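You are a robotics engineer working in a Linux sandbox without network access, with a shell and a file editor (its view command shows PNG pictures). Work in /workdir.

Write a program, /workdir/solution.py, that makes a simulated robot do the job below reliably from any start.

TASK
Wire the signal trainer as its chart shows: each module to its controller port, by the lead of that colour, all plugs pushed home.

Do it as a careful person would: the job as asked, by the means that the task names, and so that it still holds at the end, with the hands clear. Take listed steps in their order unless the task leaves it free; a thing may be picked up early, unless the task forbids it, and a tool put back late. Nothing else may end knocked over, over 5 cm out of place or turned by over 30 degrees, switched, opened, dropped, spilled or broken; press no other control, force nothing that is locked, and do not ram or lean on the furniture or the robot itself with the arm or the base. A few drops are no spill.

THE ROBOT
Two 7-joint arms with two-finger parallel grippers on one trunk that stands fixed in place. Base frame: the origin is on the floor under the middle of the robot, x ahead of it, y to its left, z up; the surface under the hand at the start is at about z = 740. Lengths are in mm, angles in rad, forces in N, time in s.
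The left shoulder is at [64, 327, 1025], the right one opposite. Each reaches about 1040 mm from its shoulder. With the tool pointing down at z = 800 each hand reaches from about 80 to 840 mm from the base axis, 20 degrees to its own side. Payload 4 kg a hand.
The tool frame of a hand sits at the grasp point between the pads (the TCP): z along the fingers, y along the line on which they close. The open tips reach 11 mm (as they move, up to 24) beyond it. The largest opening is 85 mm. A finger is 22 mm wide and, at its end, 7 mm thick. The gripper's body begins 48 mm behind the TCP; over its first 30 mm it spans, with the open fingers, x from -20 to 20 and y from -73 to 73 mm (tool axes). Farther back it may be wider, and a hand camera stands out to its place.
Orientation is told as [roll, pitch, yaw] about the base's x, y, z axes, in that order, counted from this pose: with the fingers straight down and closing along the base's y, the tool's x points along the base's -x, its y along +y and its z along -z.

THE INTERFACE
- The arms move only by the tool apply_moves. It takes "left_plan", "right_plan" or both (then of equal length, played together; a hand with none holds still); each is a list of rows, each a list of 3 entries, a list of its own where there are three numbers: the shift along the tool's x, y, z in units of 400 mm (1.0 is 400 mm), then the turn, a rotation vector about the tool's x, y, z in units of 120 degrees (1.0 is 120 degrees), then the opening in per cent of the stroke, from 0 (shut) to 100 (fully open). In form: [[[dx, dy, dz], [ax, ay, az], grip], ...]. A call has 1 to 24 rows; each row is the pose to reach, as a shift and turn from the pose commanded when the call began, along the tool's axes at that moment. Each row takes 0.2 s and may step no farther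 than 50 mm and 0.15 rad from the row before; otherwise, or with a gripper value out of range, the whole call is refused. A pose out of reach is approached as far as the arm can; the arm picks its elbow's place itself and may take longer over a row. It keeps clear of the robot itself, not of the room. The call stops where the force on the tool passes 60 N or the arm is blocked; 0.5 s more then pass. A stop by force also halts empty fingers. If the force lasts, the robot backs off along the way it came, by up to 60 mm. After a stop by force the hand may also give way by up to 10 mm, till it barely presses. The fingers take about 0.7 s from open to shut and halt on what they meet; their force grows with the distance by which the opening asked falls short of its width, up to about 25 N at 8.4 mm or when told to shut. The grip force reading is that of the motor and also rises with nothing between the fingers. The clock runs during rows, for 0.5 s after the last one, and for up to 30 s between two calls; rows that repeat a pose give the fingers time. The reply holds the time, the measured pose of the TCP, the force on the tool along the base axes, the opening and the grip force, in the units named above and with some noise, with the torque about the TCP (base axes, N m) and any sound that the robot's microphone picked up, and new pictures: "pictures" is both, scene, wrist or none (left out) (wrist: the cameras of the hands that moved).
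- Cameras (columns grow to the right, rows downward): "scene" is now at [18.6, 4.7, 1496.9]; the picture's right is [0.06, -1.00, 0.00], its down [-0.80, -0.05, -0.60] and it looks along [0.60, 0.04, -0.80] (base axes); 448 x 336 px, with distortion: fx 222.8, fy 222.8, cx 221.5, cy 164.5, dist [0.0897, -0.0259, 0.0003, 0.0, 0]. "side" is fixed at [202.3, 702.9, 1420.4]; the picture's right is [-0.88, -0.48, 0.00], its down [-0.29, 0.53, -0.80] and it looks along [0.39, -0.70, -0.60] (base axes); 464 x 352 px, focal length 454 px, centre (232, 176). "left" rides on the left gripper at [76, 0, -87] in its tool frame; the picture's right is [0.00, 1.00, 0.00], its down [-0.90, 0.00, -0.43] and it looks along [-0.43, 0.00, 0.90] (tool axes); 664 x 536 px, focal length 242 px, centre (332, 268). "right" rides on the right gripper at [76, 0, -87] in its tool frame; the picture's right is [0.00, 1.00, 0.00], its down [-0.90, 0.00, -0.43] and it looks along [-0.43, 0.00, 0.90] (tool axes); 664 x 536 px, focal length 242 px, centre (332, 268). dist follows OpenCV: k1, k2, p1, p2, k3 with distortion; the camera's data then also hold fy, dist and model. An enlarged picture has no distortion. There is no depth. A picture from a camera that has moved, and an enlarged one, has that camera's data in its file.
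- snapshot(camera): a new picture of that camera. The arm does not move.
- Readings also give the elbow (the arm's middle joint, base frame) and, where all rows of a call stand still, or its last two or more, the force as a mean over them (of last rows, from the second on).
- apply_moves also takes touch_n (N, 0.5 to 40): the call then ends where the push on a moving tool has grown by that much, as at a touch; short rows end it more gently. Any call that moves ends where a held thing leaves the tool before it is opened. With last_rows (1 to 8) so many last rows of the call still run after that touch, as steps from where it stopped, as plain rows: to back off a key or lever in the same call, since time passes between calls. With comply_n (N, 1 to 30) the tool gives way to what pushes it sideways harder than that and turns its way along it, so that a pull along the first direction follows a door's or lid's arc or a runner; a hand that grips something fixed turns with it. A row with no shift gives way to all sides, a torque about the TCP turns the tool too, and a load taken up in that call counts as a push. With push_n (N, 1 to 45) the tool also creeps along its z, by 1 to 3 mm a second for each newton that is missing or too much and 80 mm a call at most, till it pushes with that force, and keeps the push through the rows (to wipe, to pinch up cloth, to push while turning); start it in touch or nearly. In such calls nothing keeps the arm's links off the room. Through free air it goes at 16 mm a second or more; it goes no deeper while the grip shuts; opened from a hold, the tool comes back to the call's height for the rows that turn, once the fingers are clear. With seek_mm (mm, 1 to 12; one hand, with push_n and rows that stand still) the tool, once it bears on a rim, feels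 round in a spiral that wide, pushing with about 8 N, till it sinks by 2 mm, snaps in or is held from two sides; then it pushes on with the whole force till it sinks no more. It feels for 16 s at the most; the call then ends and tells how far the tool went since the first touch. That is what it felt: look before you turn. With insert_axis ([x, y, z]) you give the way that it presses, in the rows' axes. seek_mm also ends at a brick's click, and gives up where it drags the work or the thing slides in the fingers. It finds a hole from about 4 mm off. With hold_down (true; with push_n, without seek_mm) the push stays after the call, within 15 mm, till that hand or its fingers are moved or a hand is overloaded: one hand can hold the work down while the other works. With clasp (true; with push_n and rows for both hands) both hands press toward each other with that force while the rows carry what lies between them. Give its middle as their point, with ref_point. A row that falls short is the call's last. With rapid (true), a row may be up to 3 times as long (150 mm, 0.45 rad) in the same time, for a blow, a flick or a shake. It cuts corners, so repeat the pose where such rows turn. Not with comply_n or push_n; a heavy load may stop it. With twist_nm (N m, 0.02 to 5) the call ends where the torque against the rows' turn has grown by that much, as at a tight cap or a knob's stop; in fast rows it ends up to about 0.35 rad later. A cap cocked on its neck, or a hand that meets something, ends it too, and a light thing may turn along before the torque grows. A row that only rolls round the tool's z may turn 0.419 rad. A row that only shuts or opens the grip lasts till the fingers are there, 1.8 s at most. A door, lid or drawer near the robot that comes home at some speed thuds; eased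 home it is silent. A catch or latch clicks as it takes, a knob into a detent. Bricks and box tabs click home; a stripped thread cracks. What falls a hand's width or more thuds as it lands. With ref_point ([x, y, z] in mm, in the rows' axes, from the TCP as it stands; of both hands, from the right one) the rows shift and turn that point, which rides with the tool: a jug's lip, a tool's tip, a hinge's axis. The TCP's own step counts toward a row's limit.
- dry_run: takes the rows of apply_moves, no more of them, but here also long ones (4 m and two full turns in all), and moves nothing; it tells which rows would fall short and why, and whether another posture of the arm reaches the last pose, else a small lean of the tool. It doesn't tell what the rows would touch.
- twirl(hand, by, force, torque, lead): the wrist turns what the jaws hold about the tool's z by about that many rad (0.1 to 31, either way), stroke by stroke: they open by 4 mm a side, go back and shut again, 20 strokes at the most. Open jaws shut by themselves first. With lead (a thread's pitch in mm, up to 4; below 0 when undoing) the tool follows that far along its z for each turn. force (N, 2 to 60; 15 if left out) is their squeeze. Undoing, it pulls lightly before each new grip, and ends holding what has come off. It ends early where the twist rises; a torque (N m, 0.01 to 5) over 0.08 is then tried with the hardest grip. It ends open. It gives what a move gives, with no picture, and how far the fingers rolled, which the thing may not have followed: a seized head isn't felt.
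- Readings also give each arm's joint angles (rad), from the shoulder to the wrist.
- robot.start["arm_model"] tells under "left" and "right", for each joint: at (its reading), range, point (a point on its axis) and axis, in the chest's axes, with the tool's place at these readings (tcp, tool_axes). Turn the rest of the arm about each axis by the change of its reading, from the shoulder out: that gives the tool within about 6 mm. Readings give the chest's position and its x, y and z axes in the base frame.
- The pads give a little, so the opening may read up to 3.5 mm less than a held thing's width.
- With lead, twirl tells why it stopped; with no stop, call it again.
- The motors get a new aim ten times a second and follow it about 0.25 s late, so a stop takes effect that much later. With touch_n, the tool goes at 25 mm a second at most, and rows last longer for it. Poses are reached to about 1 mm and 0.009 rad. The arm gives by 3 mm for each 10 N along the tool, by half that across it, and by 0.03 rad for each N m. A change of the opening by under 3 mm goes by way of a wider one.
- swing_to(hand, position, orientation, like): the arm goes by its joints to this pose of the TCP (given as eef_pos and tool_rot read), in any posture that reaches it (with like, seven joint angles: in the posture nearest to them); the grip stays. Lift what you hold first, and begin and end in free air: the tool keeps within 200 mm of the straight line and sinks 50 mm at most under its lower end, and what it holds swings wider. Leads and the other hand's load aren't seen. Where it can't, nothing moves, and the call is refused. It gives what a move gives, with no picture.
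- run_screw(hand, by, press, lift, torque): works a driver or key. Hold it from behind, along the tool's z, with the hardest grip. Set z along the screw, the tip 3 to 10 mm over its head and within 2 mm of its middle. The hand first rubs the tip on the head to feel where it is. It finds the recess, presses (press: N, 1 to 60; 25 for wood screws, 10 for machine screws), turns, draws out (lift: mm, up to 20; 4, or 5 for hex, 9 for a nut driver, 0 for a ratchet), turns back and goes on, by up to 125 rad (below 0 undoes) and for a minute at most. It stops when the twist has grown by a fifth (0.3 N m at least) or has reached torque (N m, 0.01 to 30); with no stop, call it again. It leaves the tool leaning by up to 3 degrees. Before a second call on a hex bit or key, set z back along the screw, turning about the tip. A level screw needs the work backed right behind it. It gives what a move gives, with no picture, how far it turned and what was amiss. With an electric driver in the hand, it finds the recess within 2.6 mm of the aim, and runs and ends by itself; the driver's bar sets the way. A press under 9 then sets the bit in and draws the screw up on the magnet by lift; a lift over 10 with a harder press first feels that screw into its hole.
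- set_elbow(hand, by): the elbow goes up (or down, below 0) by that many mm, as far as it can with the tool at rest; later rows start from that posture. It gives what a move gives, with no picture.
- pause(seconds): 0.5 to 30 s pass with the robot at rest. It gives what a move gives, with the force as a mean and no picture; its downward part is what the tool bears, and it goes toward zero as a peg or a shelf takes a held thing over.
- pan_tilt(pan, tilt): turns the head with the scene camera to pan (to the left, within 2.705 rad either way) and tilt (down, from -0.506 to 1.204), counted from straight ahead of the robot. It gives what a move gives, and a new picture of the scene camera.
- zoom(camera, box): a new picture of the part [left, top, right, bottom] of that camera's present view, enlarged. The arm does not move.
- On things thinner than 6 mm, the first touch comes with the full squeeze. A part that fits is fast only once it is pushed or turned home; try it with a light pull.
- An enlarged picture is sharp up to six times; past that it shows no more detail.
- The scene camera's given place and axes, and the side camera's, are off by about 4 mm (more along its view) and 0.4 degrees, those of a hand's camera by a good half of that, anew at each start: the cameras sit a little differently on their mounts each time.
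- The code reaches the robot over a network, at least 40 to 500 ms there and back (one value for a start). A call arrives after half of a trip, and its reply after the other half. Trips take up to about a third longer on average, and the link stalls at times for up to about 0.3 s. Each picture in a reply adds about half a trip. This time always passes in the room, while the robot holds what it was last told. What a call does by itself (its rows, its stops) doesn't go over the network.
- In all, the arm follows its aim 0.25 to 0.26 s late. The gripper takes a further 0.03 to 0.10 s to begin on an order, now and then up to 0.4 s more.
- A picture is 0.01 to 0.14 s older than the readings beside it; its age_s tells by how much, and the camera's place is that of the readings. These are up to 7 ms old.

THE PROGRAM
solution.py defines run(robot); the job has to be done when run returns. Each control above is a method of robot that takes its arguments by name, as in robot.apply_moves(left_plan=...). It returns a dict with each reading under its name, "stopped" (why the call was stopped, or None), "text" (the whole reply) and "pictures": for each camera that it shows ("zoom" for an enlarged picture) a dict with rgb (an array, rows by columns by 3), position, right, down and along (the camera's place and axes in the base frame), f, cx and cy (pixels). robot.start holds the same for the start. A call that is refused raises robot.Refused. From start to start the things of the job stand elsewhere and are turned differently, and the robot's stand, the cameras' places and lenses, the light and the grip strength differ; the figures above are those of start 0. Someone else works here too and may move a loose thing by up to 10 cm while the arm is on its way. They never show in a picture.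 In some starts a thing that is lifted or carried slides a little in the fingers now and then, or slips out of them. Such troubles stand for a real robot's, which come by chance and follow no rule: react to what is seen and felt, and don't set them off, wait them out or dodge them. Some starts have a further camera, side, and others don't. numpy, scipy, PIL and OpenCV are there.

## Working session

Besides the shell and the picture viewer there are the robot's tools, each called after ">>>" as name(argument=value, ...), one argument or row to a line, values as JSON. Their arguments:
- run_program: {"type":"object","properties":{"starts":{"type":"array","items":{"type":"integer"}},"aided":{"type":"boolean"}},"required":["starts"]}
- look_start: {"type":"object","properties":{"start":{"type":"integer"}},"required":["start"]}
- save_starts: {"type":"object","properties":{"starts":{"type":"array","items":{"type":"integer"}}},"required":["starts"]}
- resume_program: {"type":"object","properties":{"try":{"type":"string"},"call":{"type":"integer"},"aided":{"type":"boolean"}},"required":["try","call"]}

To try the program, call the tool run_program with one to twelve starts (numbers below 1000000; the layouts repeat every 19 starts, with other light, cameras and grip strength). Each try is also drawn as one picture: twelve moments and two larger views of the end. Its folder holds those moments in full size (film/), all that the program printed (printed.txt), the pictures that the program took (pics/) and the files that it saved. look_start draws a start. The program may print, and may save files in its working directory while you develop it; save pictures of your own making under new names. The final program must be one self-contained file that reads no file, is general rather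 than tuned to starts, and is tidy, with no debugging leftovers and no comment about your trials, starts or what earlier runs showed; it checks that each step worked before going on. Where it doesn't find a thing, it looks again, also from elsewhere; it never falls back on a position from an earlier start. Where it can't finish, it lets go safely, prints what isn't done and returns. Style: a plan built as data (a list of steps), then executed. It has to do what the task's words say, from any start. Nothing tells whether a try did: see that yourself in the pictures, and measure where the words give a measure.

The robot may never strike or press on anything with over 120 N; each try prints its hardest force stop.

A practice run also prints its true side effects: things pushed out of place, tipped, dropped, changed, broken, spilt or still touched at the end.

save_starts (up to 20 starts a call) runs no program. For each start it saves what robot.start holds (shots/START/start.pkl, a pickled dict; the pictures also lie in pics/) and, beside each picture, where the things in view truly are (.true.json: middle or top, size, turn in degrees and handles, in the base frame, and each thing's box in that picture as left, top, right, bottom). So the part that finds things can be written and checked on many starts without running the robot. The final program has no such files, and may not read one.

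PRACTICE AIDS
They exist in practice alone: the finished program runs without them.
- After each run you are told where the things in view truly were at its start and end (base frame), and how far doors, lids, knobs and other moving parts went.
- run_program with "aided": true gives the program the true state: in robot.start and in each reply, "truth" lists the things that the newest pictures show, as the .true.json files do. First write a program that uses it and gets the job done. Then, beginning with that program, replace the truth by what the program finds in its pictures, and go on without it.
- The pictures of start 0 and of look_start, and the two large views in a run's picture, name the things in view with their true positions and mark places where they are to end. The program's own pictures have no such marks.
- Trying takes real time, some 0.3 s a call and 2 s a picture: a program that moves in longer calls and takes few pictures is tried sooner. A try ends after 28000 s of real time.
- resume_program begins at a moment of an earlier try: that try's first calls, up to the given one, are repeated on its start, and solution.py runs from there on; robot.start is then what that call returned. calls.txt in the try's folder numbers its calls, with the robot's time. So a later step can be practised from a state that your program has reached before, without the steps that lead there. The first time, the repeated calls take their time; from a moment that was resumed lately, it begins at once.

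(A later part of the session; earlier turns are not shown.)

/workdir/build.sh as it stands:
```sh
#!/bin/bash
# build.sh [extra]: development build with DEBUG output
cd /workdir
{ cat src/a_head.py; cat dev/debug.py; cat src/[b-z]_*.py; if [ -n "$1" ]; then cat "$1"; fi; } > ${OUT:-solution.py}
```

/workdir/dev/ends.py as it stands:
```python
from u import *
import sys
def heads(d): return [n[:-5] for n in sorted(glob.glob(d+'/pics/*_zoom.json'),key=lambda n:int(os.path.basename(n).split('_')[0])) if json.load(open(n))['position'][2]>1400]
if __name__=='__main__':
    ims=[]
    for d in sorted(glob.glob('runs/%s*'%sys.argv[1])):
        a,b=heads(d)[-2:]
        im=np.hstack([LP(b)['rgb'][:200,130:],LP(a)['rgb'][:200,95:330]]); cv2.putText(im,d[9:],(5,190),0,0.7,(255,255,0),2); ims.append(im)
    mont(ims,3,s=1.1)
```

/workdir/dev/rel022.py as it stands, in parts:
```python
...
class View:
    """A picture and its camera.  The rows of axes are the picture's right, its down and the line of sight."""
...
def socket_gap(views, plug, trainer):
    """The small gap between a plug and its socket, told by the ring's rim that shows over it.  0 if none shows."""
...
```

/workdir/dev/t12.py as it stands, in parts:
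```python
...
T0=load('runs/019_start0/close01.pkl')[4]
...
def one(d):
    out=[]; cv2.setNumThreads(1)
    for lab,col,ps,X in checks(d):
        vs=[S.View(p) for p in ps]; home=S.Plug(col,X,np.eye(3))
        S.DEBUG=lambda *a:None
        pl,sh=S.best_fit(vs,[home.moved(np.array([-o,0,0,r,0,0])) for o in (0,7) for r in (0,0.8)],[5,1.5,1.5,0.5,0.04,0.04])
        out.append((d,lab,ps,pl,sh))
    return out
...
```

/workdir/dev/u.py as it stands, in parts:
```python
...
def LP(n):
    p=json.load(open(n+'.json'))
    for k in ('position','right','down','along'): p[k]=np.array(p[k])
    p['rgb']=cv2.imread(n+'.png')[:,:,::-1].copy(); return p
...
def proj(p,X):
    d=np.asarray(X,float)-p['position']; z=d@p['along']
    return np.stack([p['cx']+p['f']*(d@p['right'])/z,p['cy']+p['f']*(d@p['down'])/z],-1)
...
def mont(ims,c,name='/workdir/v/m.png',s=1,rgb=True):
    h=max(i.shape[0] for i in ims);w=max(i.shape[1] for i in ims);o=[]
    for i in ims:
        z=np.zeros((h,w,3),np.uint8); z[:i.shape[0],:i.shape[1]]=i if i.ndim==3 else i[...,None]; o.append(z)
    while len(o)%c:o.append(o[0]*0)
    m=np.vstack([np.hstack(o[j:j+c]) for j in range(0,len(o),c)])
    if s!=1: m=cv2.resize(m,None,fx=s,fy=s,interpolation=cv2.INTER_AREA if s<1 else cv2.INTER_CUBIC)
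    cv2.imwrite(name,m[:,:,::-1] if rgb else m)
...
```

View /workdir/v/m.png

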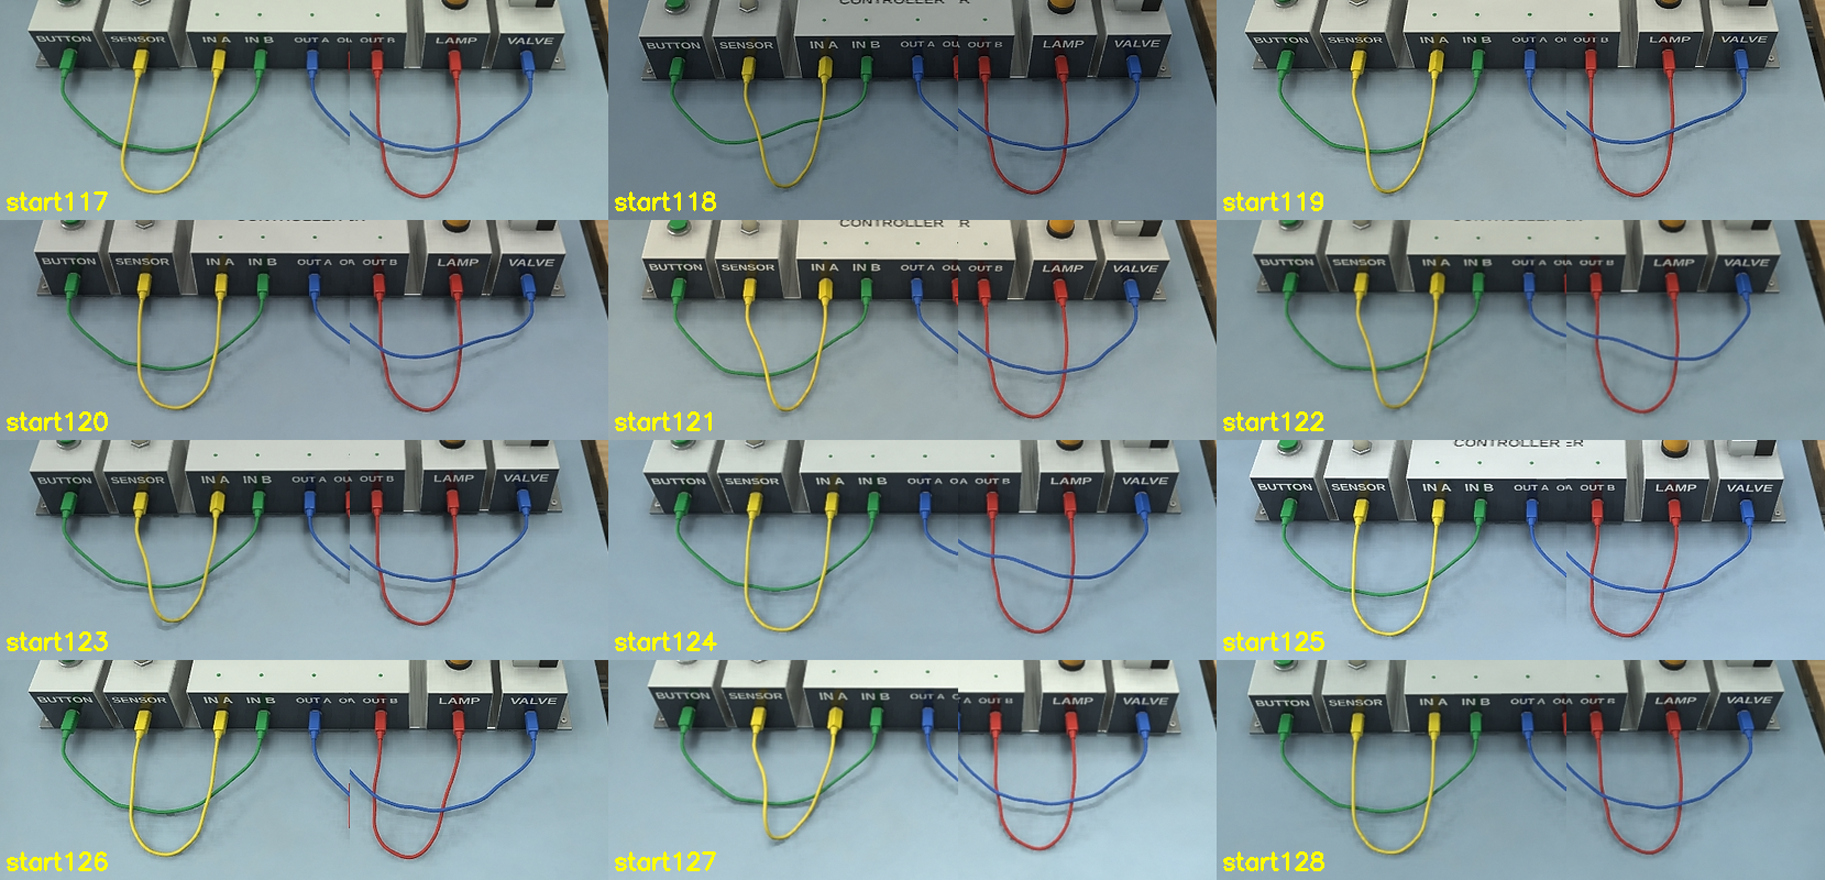

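View /workdir/v/m2.png

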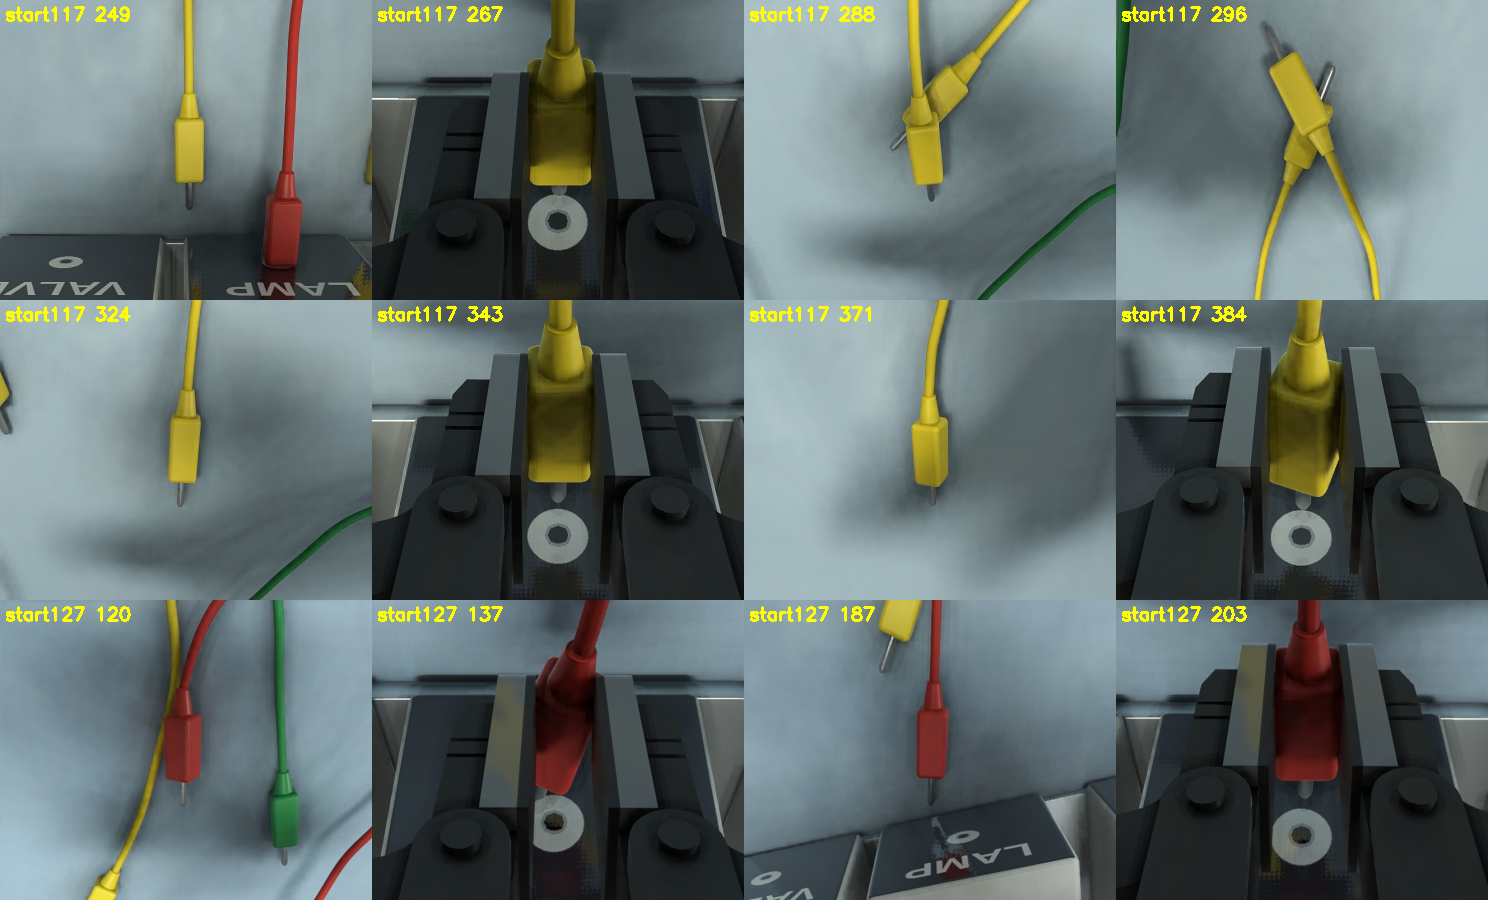

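>>> run_program(
  starts=[129,130,131,132,133,134,135,5150,61803,271828,577215,999331],
)

```text
start 129: the program ran to its end; ended at 1003 s after 434 calls; force stops 0; side effects: none; picture: runs/023_start129/film.png
truly, at the start (base frame, mm): blue lead middle [315.0, 277.0, 743.0]; blue plug middle [394.0, 353.0, 746.0], turned -70.0 degrees; blue plug middle [425.0, 269.0, 746.0], turned -70.0 degrees; green lead middle [357.0, 51.0, 743.0]; green plug middle [419.0, 142.0, 746.0], turned -58.0 degrees; green plug middle [466.0, 65.0, 746.0], turned -58.0 degrees; red lead middle [384.0, -68.0, 743.0]; red plug middle [481.0, -27.0, 746.0], turned -86.0 degrees; red plug middle [487.0, -117.0, 746.0], turned -86.0 degrees; yellow lead middle [229.0, -91.0, 741.0]; yellow plug middle [335.0, -62.0, 747.0], turned -99.0 degrees; yellow plug middle [321.0, -152.0, 746.0], turned -99.0 degrees
truly, at the end (base frame, mm): blue lead middle [462.0, -135.0, 782.0]; blue plug middle [538.0, -250.0, 785.0], turned 90.0 degrees; blue plug middle [538.0, -12.0, 785.0], turned -89.0 degrees; green lead middle [462.0, 171.0, 765.0]; green plug middle [538.0, 290.0, 785.0], turned -90.0 degrees; green plug middle [538.0, 52.0, 785.0], turned -90.0 degrees; red lead middle [441.0, -102.0, 766.0]; red plug middle [538.0, -64.0, 785.0], turned -90.0 degrees; red plug middle [538.0, -160.0, 785.0], turned -90.0 degrees; yellow lead middle [442.0, 148.0, 771.0]; yellow plug middle [538.0, 104.0, 784.0], turned 92.0 degrees; yellow plug middle [538.0, 200.0, 785.0], turned -90.0 degrees; folded orange t-shirt middle [473.0, 628.0, 769.0], turned -89.0 degrees; folded orange t-shirt middle [480.0, 631.0, 749.0], turned -91.0 degrees; turret middle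 [550.0, -650.0, 775.0], turned -90.0 degrees; elbow housing middle [650.0, -647.0, 785.0], turned -90.0 degrees
all leads are connected and all plugs are home

start 130: the program ran to its end; ended at 987 s after 432 calls; force stops 0; side effects: none; picture: runs/023_start130/film.png
truly, at the start (base frame, mm): blue lead middle [374.0, 190.0, 743.0]; blue plug middle [462.0, 255.0, 746.0], turned -78.0 degrees; blue plug middle [481.0, 167.0, 746.0], turned -78.0 degrees; green lead middle [383.0, 46.0, 743.0]; green plug middle [473.0, 109.0, 746.0], turned -80.0 degrees; green plug middle [489.0, 20.0, 746.0], turned -80.0 degrees; red lead middle [306.0, 73.0, 744.0]; red plug middle [414.0, 45.0, 747.0], turned -127.0 degrees; red plug middle [356.0, -23.0, 746.0], turned -128.0 degrees; yellow lead middle [360.0, -288.0, 743.0]; yellow plug middle [452.0, -229.0, 746.0], turned -81.0 degrees; yellow plug middle [466.0, -318.0, 746.0], turned -81.0 degrees
truly, at the end (base frame, mm): blue lead middle [459.0, -180.0, 772.0]; blue plug middle [538.0, -62.0, 785.0], turned -89.0 degrees; blue plug middle [538.0, -300.0, 785.0], turned -90.0 degrees; green lead middle [461.0, 121.0, 767.0]; green plug middle [538.0, 240.0, 785.0], turned -90.0 degrees; green plug middle [538.0, 3.0, 785.0], turned -91.0 degrees; red lead middle [442.0, -161.0, 762.0]; red plug middle [538.0, -114.0, 785.0], turned -90.0 degrees; red plug middle [538.0, -210.0, 785.0], turned -90.0 degrees; yellow lead middle [441.0, 102.0, 763.0]; yellow plug middle [538.0, 150.0, 785.0], turned -90.0 degrees; yellow plug middle [538.0, 54.0, 785.0], turned -90.0 degrees; folded orange t-shirt middle [473.0, 578.0, 769.0], turned -89.0 degrees; folded orange t-shirt middle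 [480.0, 581.0, 749.0], turned -91.0 degrees; turret middle [550.0, -700.0, 775.0], turned -90.0 degrees; elbow housing middle [650.0, -697.0, 785.0], turned -90.0 degrees
all leads are connected and all plugs are home

start 131: the program ran to its end; ended at 944 s after 452 calls; force stops 0; side effects: none; picture: runs/023_start131/film.png
truly, at the start (base frame, mm): blue lead middle [258.0, 114.0, 743.0]; blue plug middle [364.0, 141.0, 746.0], turned -100.0 degrees; blue plug middle [349.0, 52.0, 746.0], turned -100.0 degrees; green lead middle [241.0, -19.0, 743.0]; green plug middle [351.0, -14.0, 746.0], turned -112.0 degrees; green plug middle [318.0, -97.0, 746.0], turned -112.0 degrees; red lead middle [324.0, -63.0, 744.0]; red plug middle [437.0, -69.0, 746.0], turned -122.0 degrees; red plug middle [389.0, -146.0, 746.0], turned -122.0 degrees; yellow lead middle [337.0, -263.0, 743.0]; yellow plug middle [445.0, -243.0, 746.0], turned -104.0 degrees; yellow plug middle [424.0, -330.0, 746.0], turned -104.0 degrees
truly, at the end (base frame, mm): blue lead middle [414.0, -182.0, 784.0]; blue plug middle [488.0, -300.0, 785.0], turned 90.0 degrees; blue plug middle [488.0, -62.0, 785.0], turned -90.0 degrees; green lead middle [412.0, 125.0, 782.0]; green plug middle [488.0, 2.0, 785.0], turned -90.0 degrees; green plug middle [488.0, 240.0, 785.0], turned 90.0 degrees; red lead middle [392.0, -171.0, 765.0]; red plug middle [488.0, -114.0, 784.0], turned -90.0 degrees; red plug middle [488.0, -210.0, 785.0], turned -90.0 degrees; yellow lead middle [391.0, 101.0, 763.0]; yellow plug middle [488.0, 150.0, 785.0], turned -90.0 degrees; yellow plug middle [488.0, 54.0, 785.0], turned -90.0 degrees; folded orange t-shirt middle [423.0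, 578.0, 769.0], turned -89.0 degrees; folded orange t-shirt middle [430.0, 581.0, 749.0], turned -91.0 degrees; turret middle [500.0, -700.0, 775.0], turned -90.0 degrees; elbow housing middle [600.0, -697.0, 785.0], turned -90.0 degrees
all leads are connected and all plugs are home

start 132: the program ran to its end; ended at 923 s after 441 calls; force stops 0; side effects: none; picture: runs/023_start132/film.png
truly, at the start (base frame, mm): blue lead middle [392.0, 196.0, 743.0]; blue plug middle [492.0, 242.0, 746.0], turned -90.0 degrees; blue plug middle [493.0, 152.0, 746.0], turned -90.0 degrees; green lead middle [304.0, 52.0, 743.0]; green plug middle [414.0, 58.0, 746.0], turned -111.0 degrees; green plug middle [382.0, -26.0, 746.0], turned -111.0 degrees; red lead middle [327.0, -170.0, 743.0]; red plug middle [388.0, -78.0, 746.0], turned -57.0 degrees; red plug middle [434.0, -151.0, 746.0], turned -57.0 degrees; yellow lead middle [366.0, -272.0, 743.0]; yellow plug middle [465.0, -235.0, 746.0], turned -95.0 degrees; yellow plug middle [467.0, -320.0, 746.0], turned -94.0 degrees
truly, at the end (base frame, mm): blue lead middle [460.0, -181.0, 772.0]; blue plug middle [538.0, -62.0, 785.0], turned -90.0 degrees; blue plug middle [538.0, -300.0, 785.0], turned -90.0 degrees; green lead middle [461.0, 121.0, 767.0]; green plug middle [538.0, 240.0, 785.0], turned -90.0 degrees; green plug middle [538.0, 2.0, 785.0], turned -91.0 degrees; red lead middle [441.0, -162.0, 763.0]; red plug middle [538.0, -114.0, 785.0], turned -90.0 degrees; red plug middle [538.0, -210.0, 785.0], turned -90.0 degrees; yellow lead middle [441.0, 102.0, 764.0]; yellow plug middle [538.0, 150.0, 785.0], turned -90.0 degrees; yellow plug middle [538.0, 54.0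, 785.0], turned -90.0 degrees; folded orange t-shirt middle [474.0, 578.0, 769.0], turned -89.0 degrees; folded orange t-shirt middle [481.0, 581.0, 749.0], turned -91.0 degrees; turret middle [550.0, -700.0, 775.0], turned -90.0 degrees; elbow housing middle [650.0, -697.0, 785.0], turned -90.0 degrees
all leads are connected and all plugs are home

start 133: the program ran to its end; ended at 960 s after 441 calls; force stops 0; side effects: none; picture: runs/023_start133/film.png
truly, at the start (base frame, mm): blue lead middle [419.0, 191.0, 743.0]; blue plug middle [511.0, 250.0, 746.0], turned -81.0 degrees; blue plug middle [525.0, 161.0, 746.0], turned -81.0 degrees; green lead middle [470.0, 5.0, 746.0]; green plug middle [535.0, 78.0, 747.0], turned -76.0 degrees; green plug middle [592.0, -2.0, 746.0], turned -74.0 degrees; red lead middle [464.0, 7.0, 743.0]; red plug middle [569.0, 41.0, 746.0], turned -97.0 degrees; red plug middle [558.0, -48.0, 746.0], turned -96.0 degrees; yellow lead middle [454.0, -195.0, 743.0]; yellow plug middle [545.0, -134.0, 746.0], turned -81.0 degrees; yellow plug middle [560.0, -223.0, 746.0], turned -81.0 degrees
truly, at the end (base frame, mm): blue lead middle [563.0, -85.0, 772.0]; blue plug middle [638.0, -200.0, 785.0], turned 91.0 degrees; blue plug middle [638.0, 38.0, 785.0], turned -89.0 degrees; green lead middle [564.0, 226.0, 779.0]; green plug middle [638.0, 102.0, 785.0], turned -91.0 degrees; green plug middle [638.0, 340.0, 785.0], turned 90.0 degrees; red lead middle [541.0, -61.0, 765.0]; red plug middle [638.0, -14.0, 785.0], turned -90.0 degrees; red plug middle [638.0, -110.0, 785.0], turned -90.0 degrees; yellow lead middle [544.0, 198.0, 773.0]; yellow plug middle [638.0, 154.0, 785.0],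 turned 73.0 degrees; yellow plug middle [638.0, 250.0, 785.0], turned -90.0 degrees; folded orange t-shirt middle [574.0, 678.0, 769.0], turned -89.0 degrees; folded orange t-shirt middle [581.0, 681.0, 749.0], turned -91.0 degrees; turret middle [650.0, -600.0, 775.0], turned -90.0 degrees
all leads are connected and all plugs are home

start 134: the program ran to its end; ended at 1073 s after 450 calls; force stops 0; side effects: none; picture: runs/023_start134/film.png
truly, at the start (base frame, mm): blue lead middle [290.0, 358.0, 743.0]; blue plug middle [400.0, 357.0, 746.0], turned -115.0 degrees; blue plug middle [362.0, 275.0, 746.0], turned -115.0 degrees; green lead middle [266.0, 144.0, 743.0]; green plug middle [365.0, 192.0, 746.0], turned -88.0 degrees; green plug middle [367.0, 102.0, 746.0], turned -88.0 degrees; red lead middle [352.0, -5.0, 743.0]; red plug middle [453.0, 37.0, 746.0], turned -92.0 degrees; red plug middle [451.0, -53.0, 746.0], turned -92.0 degrees; yellow lead middle [335.0, -97.0, 743.0]; yellow plug middle [445.0, -103.0, 746.0], turned -117.0 degrees; yellow plug middle [403.0, -183.0, 746.0], turned -117.0 degrees
truly, at the end (base frame, mm): blue lead middle [411.0, -84.0, 782.0]; blue plug middle [488.0, -200.0, 785.0], turned 90.0 degrees; blue plug middle [488.0, 38.0, 785.0], turned -89.0 degrees; green lead middle [411.0, 221.0, 765.0]; green plug middle [488.0, 340.0, 785.0], turned -90.0 degrees; green plug middle [488.0, 102.0, 785.0], turned -90.0 degrees; red lead middle [391.0, -62.0, 764.0]; red plug middle [488.0, -14.0, 785.0], turned -90.0 degrees; red plug middle [488.0, -110.0, 785.0], turned -90.0 degrees; yellow lead middle [392.0, 197.0, 771.0]; yellow plug middle [488.0, 154.0, 785.0], turned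 90.0 degrees; yellow plug middle [488.0, 250.0, 785.0], turned -90.0 degrees; folded orange t-shirt middle [423.0, 678.0, 769.0], turned -89.0 degrees; turret middle [500.0, -600.0, 775.0], turned -90.0 degrees; folded orange t-shirt middle [430.0, 681.0, 749.0], turned -91.0 degrees; elbow housing middle [600.0, -597.0, 785.0], turned -90.0 degrees
all leads are connected and all plugs are home

start 135: the program ran to its end; ended at 1012 s after 476 calls; force stops 0; side effects: none; picture: runs/023_start135/film.png
truly, at the start (base frame, mm): blue lead middle [371.0, 79.0, 744.0]; blue plug middle [479.0, 99.0, 746.0], turned -103.0 degrees; blue plug middle [457.0, 12.0, 746.0], turned -103.0 degrees; green lead middle [306.0, 17.0, 743.0]; green plug middle [411.0, 49.0, 746.0], turned -98.0 degrees; green plug middle [399.0, -41.0, 746.0], turned -98.0 degrees; red lead middle [371.0, -203.0, 743.0]; red plug middle [450.0, -128.0, 746.0], turned -70.0 degrees; red plug middle [481.0, -212.0, 746.0], turned -71.0 degrees; yellow lead middle [304.0, -174.0, 745.0]; yellow plug middle [411.0, -186.0, 747.0], turned -120.0 degrees; yellow plug middle [375.0, -256.0, 749.0], turned -115.0 degrees
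truly, at the end (base frame, mm): blue lead middle [462.0, -227.0, 784.0]; blue plug middle [538.0, -350.0, 785.0], turned -90.0 degrees; blue plug middle [538.0, -112.0, 785.0], turned 90.0 degrees; green lead middle [458.0, 70.0, 783.0]; green plug middle [538.0, 190.0, 785.0], turned -90.0 degrees; green plug middle [538.0, -48.0, 785.0], turned -90.0 degrees; red lead middle [441.0, -212.0, 765.0]; red plug middle [538.0, -164.0, 785.0], turned -90.0 degrees; red plug middle [538.0, -260.0, 785.0], turned -90.0 degrees; yellow lead middle [443.0, 60.0, 771.0]; yellow plug middle [538.0, 4.0, 785.0], turned -90.0 degrees; yellow plug middle [538.0, 100.0, 785.0], turned 90.0 degrees; folded orange t-shirt middle [473.0, 528.0, 769.0], turned -89.0 degrees; folded orange t-shirt middle [480.0, 531.0, 749.0], turned -91.0 degrees; turret middle [550.0, -750.0, 775.0], turned -90.0 degrees
all leads are connected and all plugs are home

start 5150: the program ran to its end; ended at 929 s after 450 calls; force stops 0; side effects: none; picture: runs/023_start5150/film.png
truly, at the start (base frame, mm): blue lead middle [291.0, 358.0, 743.0]; blue plug middle [400.0, 356.0, 746.0], turned -115.0 degrees; blue plug middle [362.0, 275.0, 746.0], turned -115.0 degrees; green lead middle [266.0, 144.0, 743.0]; green plug middle [365.0, 192.0, 746.0], turned -88.0 degrees; green plug middle [368.0, 102.0, 746.0], turned -88.0 degrees; red lead middle [352.0, -5.0, 743.0]; red plug middle [453.0, 37.0, 746.0], turned -92.0 degrees; red plug middle [451.0, -53.0, 746.0], turned -92.0 degrees; yellow lead middle [335.0, -97.0, 743.0]; yellow plug middle [445.0, -104.0, 746.0], turned -117.0 degrees; yellow plug middle [403.0, -184.0, 746.0], turned -117.0 degrees
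truly, at the end (base frame, mm): blue lead middle [411.0, -84.0, 784.0]; blue plug middle [487.0, -200.0, 784.0], turned 89.0 degrees; blue plug middle [488.0, 38.0, 785.0], turned -90.0 degrees; green lead middle [412.0, 222.0, 765.0]; green plug middle [488.0, 340.0, 785.0], turned -90.0 degrees; green plug middle [488.0, 102.0, 785.0], turned -91.0 degrees; red lead middle [391.0, -62.0, 764.0]; red plug middle [488.0, -14.0, 785.0], turned -90.0 degrees; red plug middle [488.0, -110.0, 785.0], turned -90.0 degrees; yellow lead middle [392.0, 197.0, 771.0]; yellow plug middle [488.0, 154.0, 784.0], turned 92.0 degrees; yellow plug middle [488.0, 250.0, 785.0], turned -90.0 degrees; folded orange t-shirt middle [424.0, 678.0, 769.0], turned -89.0 degrees; turret middle [500.0, -600.0, 775.0], turned -90.0 degrees; folded orange t-shirt middle [431.0, 681.0, 749.0], turned -91.0 degrees; elbow housing middle [600.0, -597.0, 785.0], turned -90.0 degrees
all leads are connected and all plugs are home

start 61803: the program ran to its end; ended at 918 s after 467 calls; force stops 0; side effects: none; picture: runs/023_start61803/film.png
truly, at the start (base frame, mm): blue lead middle [315.0, 277.0, 743.0]; blue plug middle [394.0, 353.0, 746.0], turned -70.0 degrees; blue plug middle [425.0, 269.0, 746.0], turned -70.0 degrees; green lead middle [357.0, 51.0, 743.0]; green plug middle [419.0, 142.0, 746.0], turned -58.0 degrees; green plug middle [466.0, 65.0, 746.0], turned -58.0 degrees; red lead middle [384.0, -68.0, 743.0]; red plug middle [481.0, -27.0, 746.0], turned -86.0 degrees; red plug middle [487.0, -117.0, 746.0], turned -86.0 degrees; yellow lead middle [229.0, -91.0, 741.0]; yellow plug middle [335.0, -62.0, 747.0], turned -99.0 degrees; yellow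 plug middle [321.0, -152.0, 746.0], turned -99.0 degrees
truly, at the end (base frame, mm): blue lead middle [462.0, -135.0, 782.0]; blue plug middle [538.0, -250.0, 785.0], turned 89.0 degrees; blue plug middle [538.0, -12.0, 785.0], turned -89.0 degrees; green lead middle [461.0, 171.0, 765.0]; green plug middle [538.0, 290.0, 785.0], turned -89.0 degrees; green plug middle [538.0, 52.0, 785.0], turned -91.0 degrees; red lead middle [441.0, -102.0, 766.0]; red plug middle [538.0, -64.0, 785.0], turned -90.0 degrees; red plug middle [538.0, -160.0, 785.0], turned -90.0 degrees; yellow lead middle [442.0, 148.0, 771.0]; yellow plug middle [538.0, 104.0, 785.0], turned 90.0 degrees; yellow plug middle [538.0, 200.0, 785.0], turned -90.0 degrees; folded orange t-shirt middle [474.0, 628.0, 769.0], turned -89.0 degrees; folded orange t-shirt middle [481.0, 631.0, 749.0], turned -91.0 degrees; turret middle [550.0, -650.0, 775.0], turned -90.0 degrees; elbow housing middle [650.0, -647.0, 785.0], turned -90.0 degrees
all leads are connected and all plugs are home

start 271828: the program ran to its end; ended at 1032 s after 440 calls; force stops 0; side effects: none; picture: runs/023_start271828/film.png
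truly, at the start (base frame, mm): blue lead middle [387.0, 283.0, 743.0]; blue plug middle [493.0, 311.0, 746.0], turned -100.0 degrees; blue plug middle [478.0, 222.0, 746.0], turned -100.0 degrees; green lead middle [370.0, 55.0, 743.0]; green plug middle [479.0, 66.0, 746.0], turned -109.0 degrees; green plug middle [451.0, -20.0, 746.0], turned -109.0 degrees; red lead middle [330.0, -101.0, 743.0]; red plug middle [440.0, -97.0, 746.0], turned -112.0 degrees; red plug middle [406.0, -180.0, 746.0], turned -112.0 degrees; yellow lead middle [394.0, -310.0, 743.0]; yellow plug middle [481.0, -243.0, 746.0], turned -77.0 degrees; yellow plug middle [502.0, -331.0, 746.0], turned -77.0 degrees
truly, at the end (base frame, mm): blue lead middle [459.0, -180.0, 773.0]; blue plug middle [538.0, -62.0, 785.0], turned -89.0 degrees; blue plug middle [538.0, -300.0, 785.0], turned -90.0 degrees; green lead middle [461.0, 121.0, 767.0]; green plug middle [538.0, 240.0, 785.0], turned -90.0 degrees; green plug middle [538.0, 2.0, 785.0], turned -90.0 degrees; red lead middle [441.0, -162.0, 763.0]; red plug middle [538.0, -114.0, 785.0], turned -90.0 degrees; red plug middle [538.0, -210.0, 785.0], turned -90.0 degrees; yellow lead middle [441.0, 103.0, 763.0]; yellow plug middle [538.0, 150.0, 785.0], turned -90.0 degrees; yellow plug middle [538.0, 54.0, 785.0], turned -90.0 degrees; folded orange t-shirt middle [473.0, 578.0, 769.0], turned -89.0 degrees; folded orange t-shirt middle [480.0, 581.0, 749.0], turned -91.0 degrees; turret middle [550.0, -700.0, 775.0], turned -90.0 degrees; elbow housing middle [650.0, -697.0, 785.0], turned -90.0 degrees
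all leads are connected and all plugs are home

start 577215: the program ran to its end; ended at 878 s after 436 calls; force stops 0; side effects: none; picture: runs/023_start577215/film.png
truly, at the start (base frame, mm): blue lead middle [387.0, 283.0, 743.0]; blue plug middle [493.0, 311.0, 746.0], turned -100.0 degrees; blue plug middle [478.0, 222.0, 746.0], turned -100.0 degrees; green lead middle [370.0, 55.0, 743.0]; green plug middle [479.0, 66.0, 746.0], turned -109.0 degrees; green plug middle [451.0, -20.0, 746.0], turned -109.0 degrees; red lead middle [330.0, -101.0, 743.0]; red plug middle [440.0, -97.0, 746.0], turned -112.0 degrees; red plug middle [406.0, -180.0, 746.0], turned -112.0 degrees; yellow lead middle [394.0, -310.0, 743.0]; yellow plug middle [481.0, -243.0, 746.0], turned -77.0 degrees; yellow plug middle [502.0, -331.0, 746.0], turned -77.0 degrees
truly, at the end (base frame, mm): blue lead middle [459.0, -179.0, 773.0]; blue plug middle [538.0, -62.0, 785.0], turned -90.0 degrees; blue plug middle [538.0, -300.0, 785.0], turned -90.0 degrees; green lead middle [461.0, 121.0, 767.0]; green plug middle [538.0, 240.0, 785.0], turned -90.0 degrees; green plug middle [538.0, 2.0, 785.0], turned -90.0 degrees; red lead middle [441.0, -162.0, 764.0]; red plug middle [538.0, -114.0, 785.0], turned -90.0 degrees; red plug middle [538.0, -210.0, 785.0], turned -90.0 degrees; yellow lead middle [441.0, 103.0, 763.0]; yellow plug middle [538.0, 150.0, 785.0], turned -90.0 degrees; yellow plug middle [538.0, 54.0, 785.0], turned -90.0 degrees; folded orange t-shirt middle [473.0, 578.0, 769.0], turned -89.0 degrees; folded orange t-shirt middle [480.0, 581.0, 749.0], turned -91.0 degrees; turret middle [550.0, -700.0, 775.0], turned -90.0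 degrees; elbow housing middle [650.0, -697.0, 785.0], turned -90.0 degrees
all leads are connected and all plugs are home

start 999331: the program ran to its end; ended at 1011 s after 497 calls; force stops 0; side effects: none; picture: runs/023_start999331/film.png
truly, at the start (base frame, mm): blue lead middle [407.0, 256.0, 743.0]; blue plug middle [515.0, 236.0, 746.0], turned -125.0 degrees; blue plug middle [463.0, 162.0, 746.0], turned -125.0 degrees; green lead middle [413.0, 7.0, 743.0]; green plug middle [506.0, 54.0, 746.0], turned -81.0 degrees; green plug middle [520.0, -35.0, 746.0], turned -81.0 degrees; red lead middle [349.0, -125.0, 743.0]; red plug middle [422.0, -43.0, 746.0], turned -66.0 degrees; red plug middle [459.0, -125.0, 746.0], turned -66.0 degrees; yellow lead middle [328.0, -238.0, 743.0]; yellow plug middle [426.0, -189.0, 746.0], turned -88.0 degrees; yellow plug middle [430.0, -279.0, 746.0], turned -88.0 degrees
truly, at the end (base frame, mm): blue lead middle [510.0, -182.0, 772.0]; blue plug middle [588.0, -62.0, 785.0], turned -90.0 degrees; blue plug middle [588.0, -300.0, 785.0], turned -90.0 degrees; green lead middle [511.0, 124.0, 766.0]; green plug middle [588.0, 240.0, 785.0], turned -90.0 degrees; green plug middle [588.0, 2.0, 785.0], turned -90.0 degrees; red lead middle [491.0, -162.0, 764.0]; red plug middle [588.0, -114.0, 785.0], turned -90.0 degrees; red plug middle [588.0, -210.0, 785.0], turned -90.0 degrees; yellow lead middle [493.0, 97.0, 771.0]; yellow plug middle [588.0, 54.0, 785.0], turned 90.0 degrees; yellow plug middle [588.0, 150.0, 785.0], turned -90.0 degrees; folded orange t-shirt middle [524.0, 578.0, 769.0], turned -89.0 degrees; folded orange t-shirt middle [531.0, 581.0, 749.0], turned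 -91.0 degrees; turret middle [600.0, -700.0, 775.0], turned -90.0 degrees
trouble, connect the red lead at LAMP and OUT B: the right fingers closed to 1.7 mm
all leads are connected and all plugs are home
```

```bash
cd /workdir && ./py dev/ends.py 023 && OUT=dev/sol.py ./build.sh && ./py - <<'E'
from t12 import *
from ends import heads
ims=[]
for d,lab,ps,pl,sh in one('runs/023_start5150'):
    S.DEBUG=lambda *a:None
    print(lab,round(sh,2),round(S.socket_gap([S.View(p) for p in ps],pl,T0),1))
    if lab in('VALVE','OUT A'):
        for p in ps[1:]:
            u,v=proj(p,pl.middle).astype(int); im=cv2.resize(p['rgb'][v-70:v+90,u-80:u+80],None,fx=2,fy=2,interpolation=cv2.INTER_CUBIC); cv2.putText(im,lab,(5,20),0,0.6,(255,255,0),2); ims.append(im)
d='runs/023_start999331'; H=heads(d)[8:]
for n in H[0:8:2]:
    im=LP(n)['rgb'][:320,:320].copy(); cv2.putText(im,os.path.basename(n)[:3],(5,310),0,0.6,(255,255,0),2); ims.append(im)
mont(ims,4,name='/workdir/v/m2.png')
E
cmp solution.py dev/rel022.py && echo release
```

```text
VALVE 0.84 0.5
LAMP 0.86 -0.9
OUT B 0.85 -0.6
OUT A 0.83 -0.5
IN B 0.91 -0.2
IN A 0.85 -0.1
SENSOR 0.9 -0.7
BUTTON 0.94 -0.2
release
```

View /workdir/v/m.png

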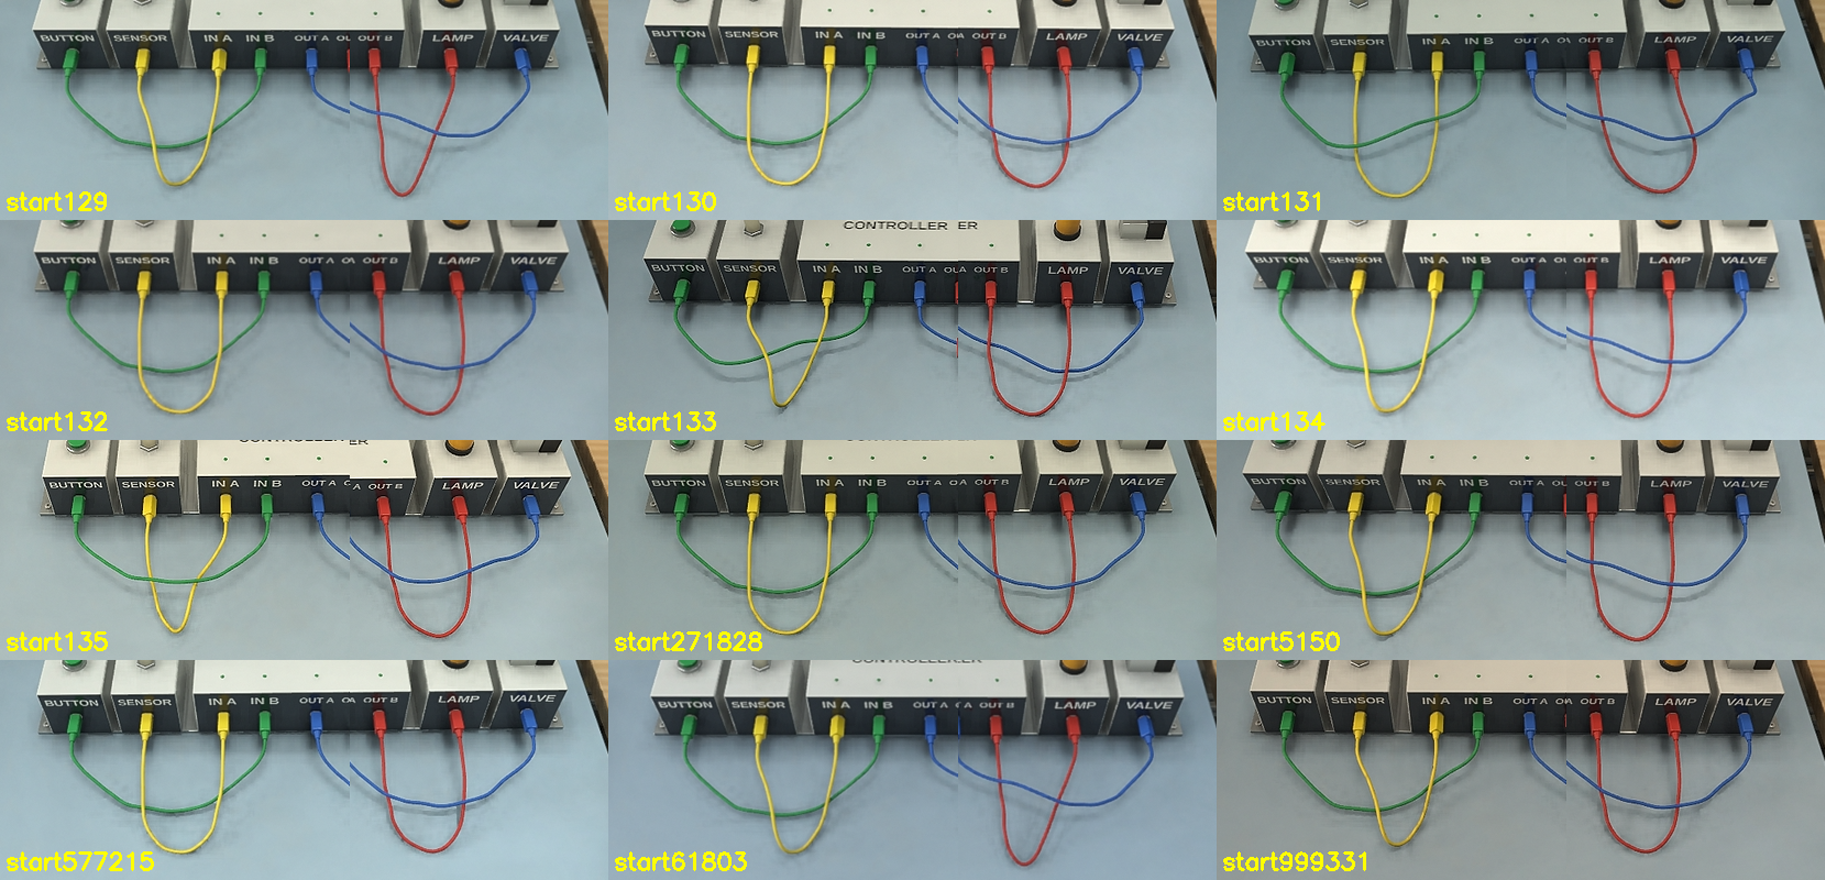

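View /workdir/v/m2.png

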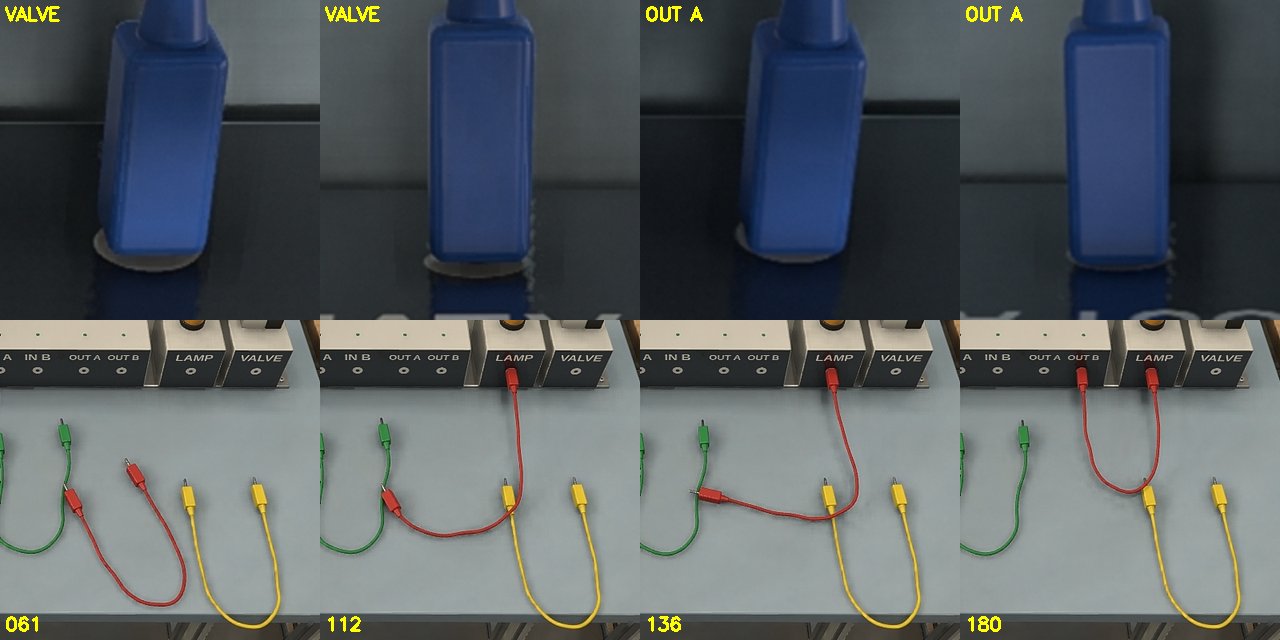

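```bash
cd /workdir && cmp solution.py dev/rel022.py && echo same && wc -l src/*.py && grep -n "socket_gap" -r src && cat dev/t13.py
```

```text
same
   69 src/a_head.py
  266 src/b_view.py
  275 src/c_plug.py
  246 src/d_hand.py
  588 src/e_cell.py
   72 src/f_plan.py
 1516 total
src/c_plug.py:148:def socket_gap(views, plug, trainer):
src/e_cell.py:578:        if (home.middle - plug.middle) @ trainer.inward < 2.0 and socket_gap(views, plug, trainer) < 0.7:
from t12 import *
R=pickle.load(open('/tmp/checks.pkl','rb')); rows=[]
for d,lab,ps,pl,sh in R:
    log=[]; S.DEBUG=lambda *a:log.append(a)
    g=S.socket_gap([S.View(p) for p in ps],pl,T0)
    roll=np.degrees(S.Rotation.from_matrix(pl.axes).as_euler('xyz'))[0]
    rows.append((log[0][1],log[0][2],d[5:],lab,round(sh,2),round(roll)))
a=np.array([r[:2] for r in rows]); print(len(a),np.percentile(a[:,0],[0,1,5,25,50,75,95,99,100]),np.percentile(a[:,1],[0,1,5,25,50,75,95,99,100]))
s=sorted(rows)
for r in s[:4]+s[-12:]: print(r)
print(); [print(r) for r in sorted(rows,key=lambda r:r[1])[:8]]
pickle.dump(rows,open('/tmp/rows.pkl','wb'))
```

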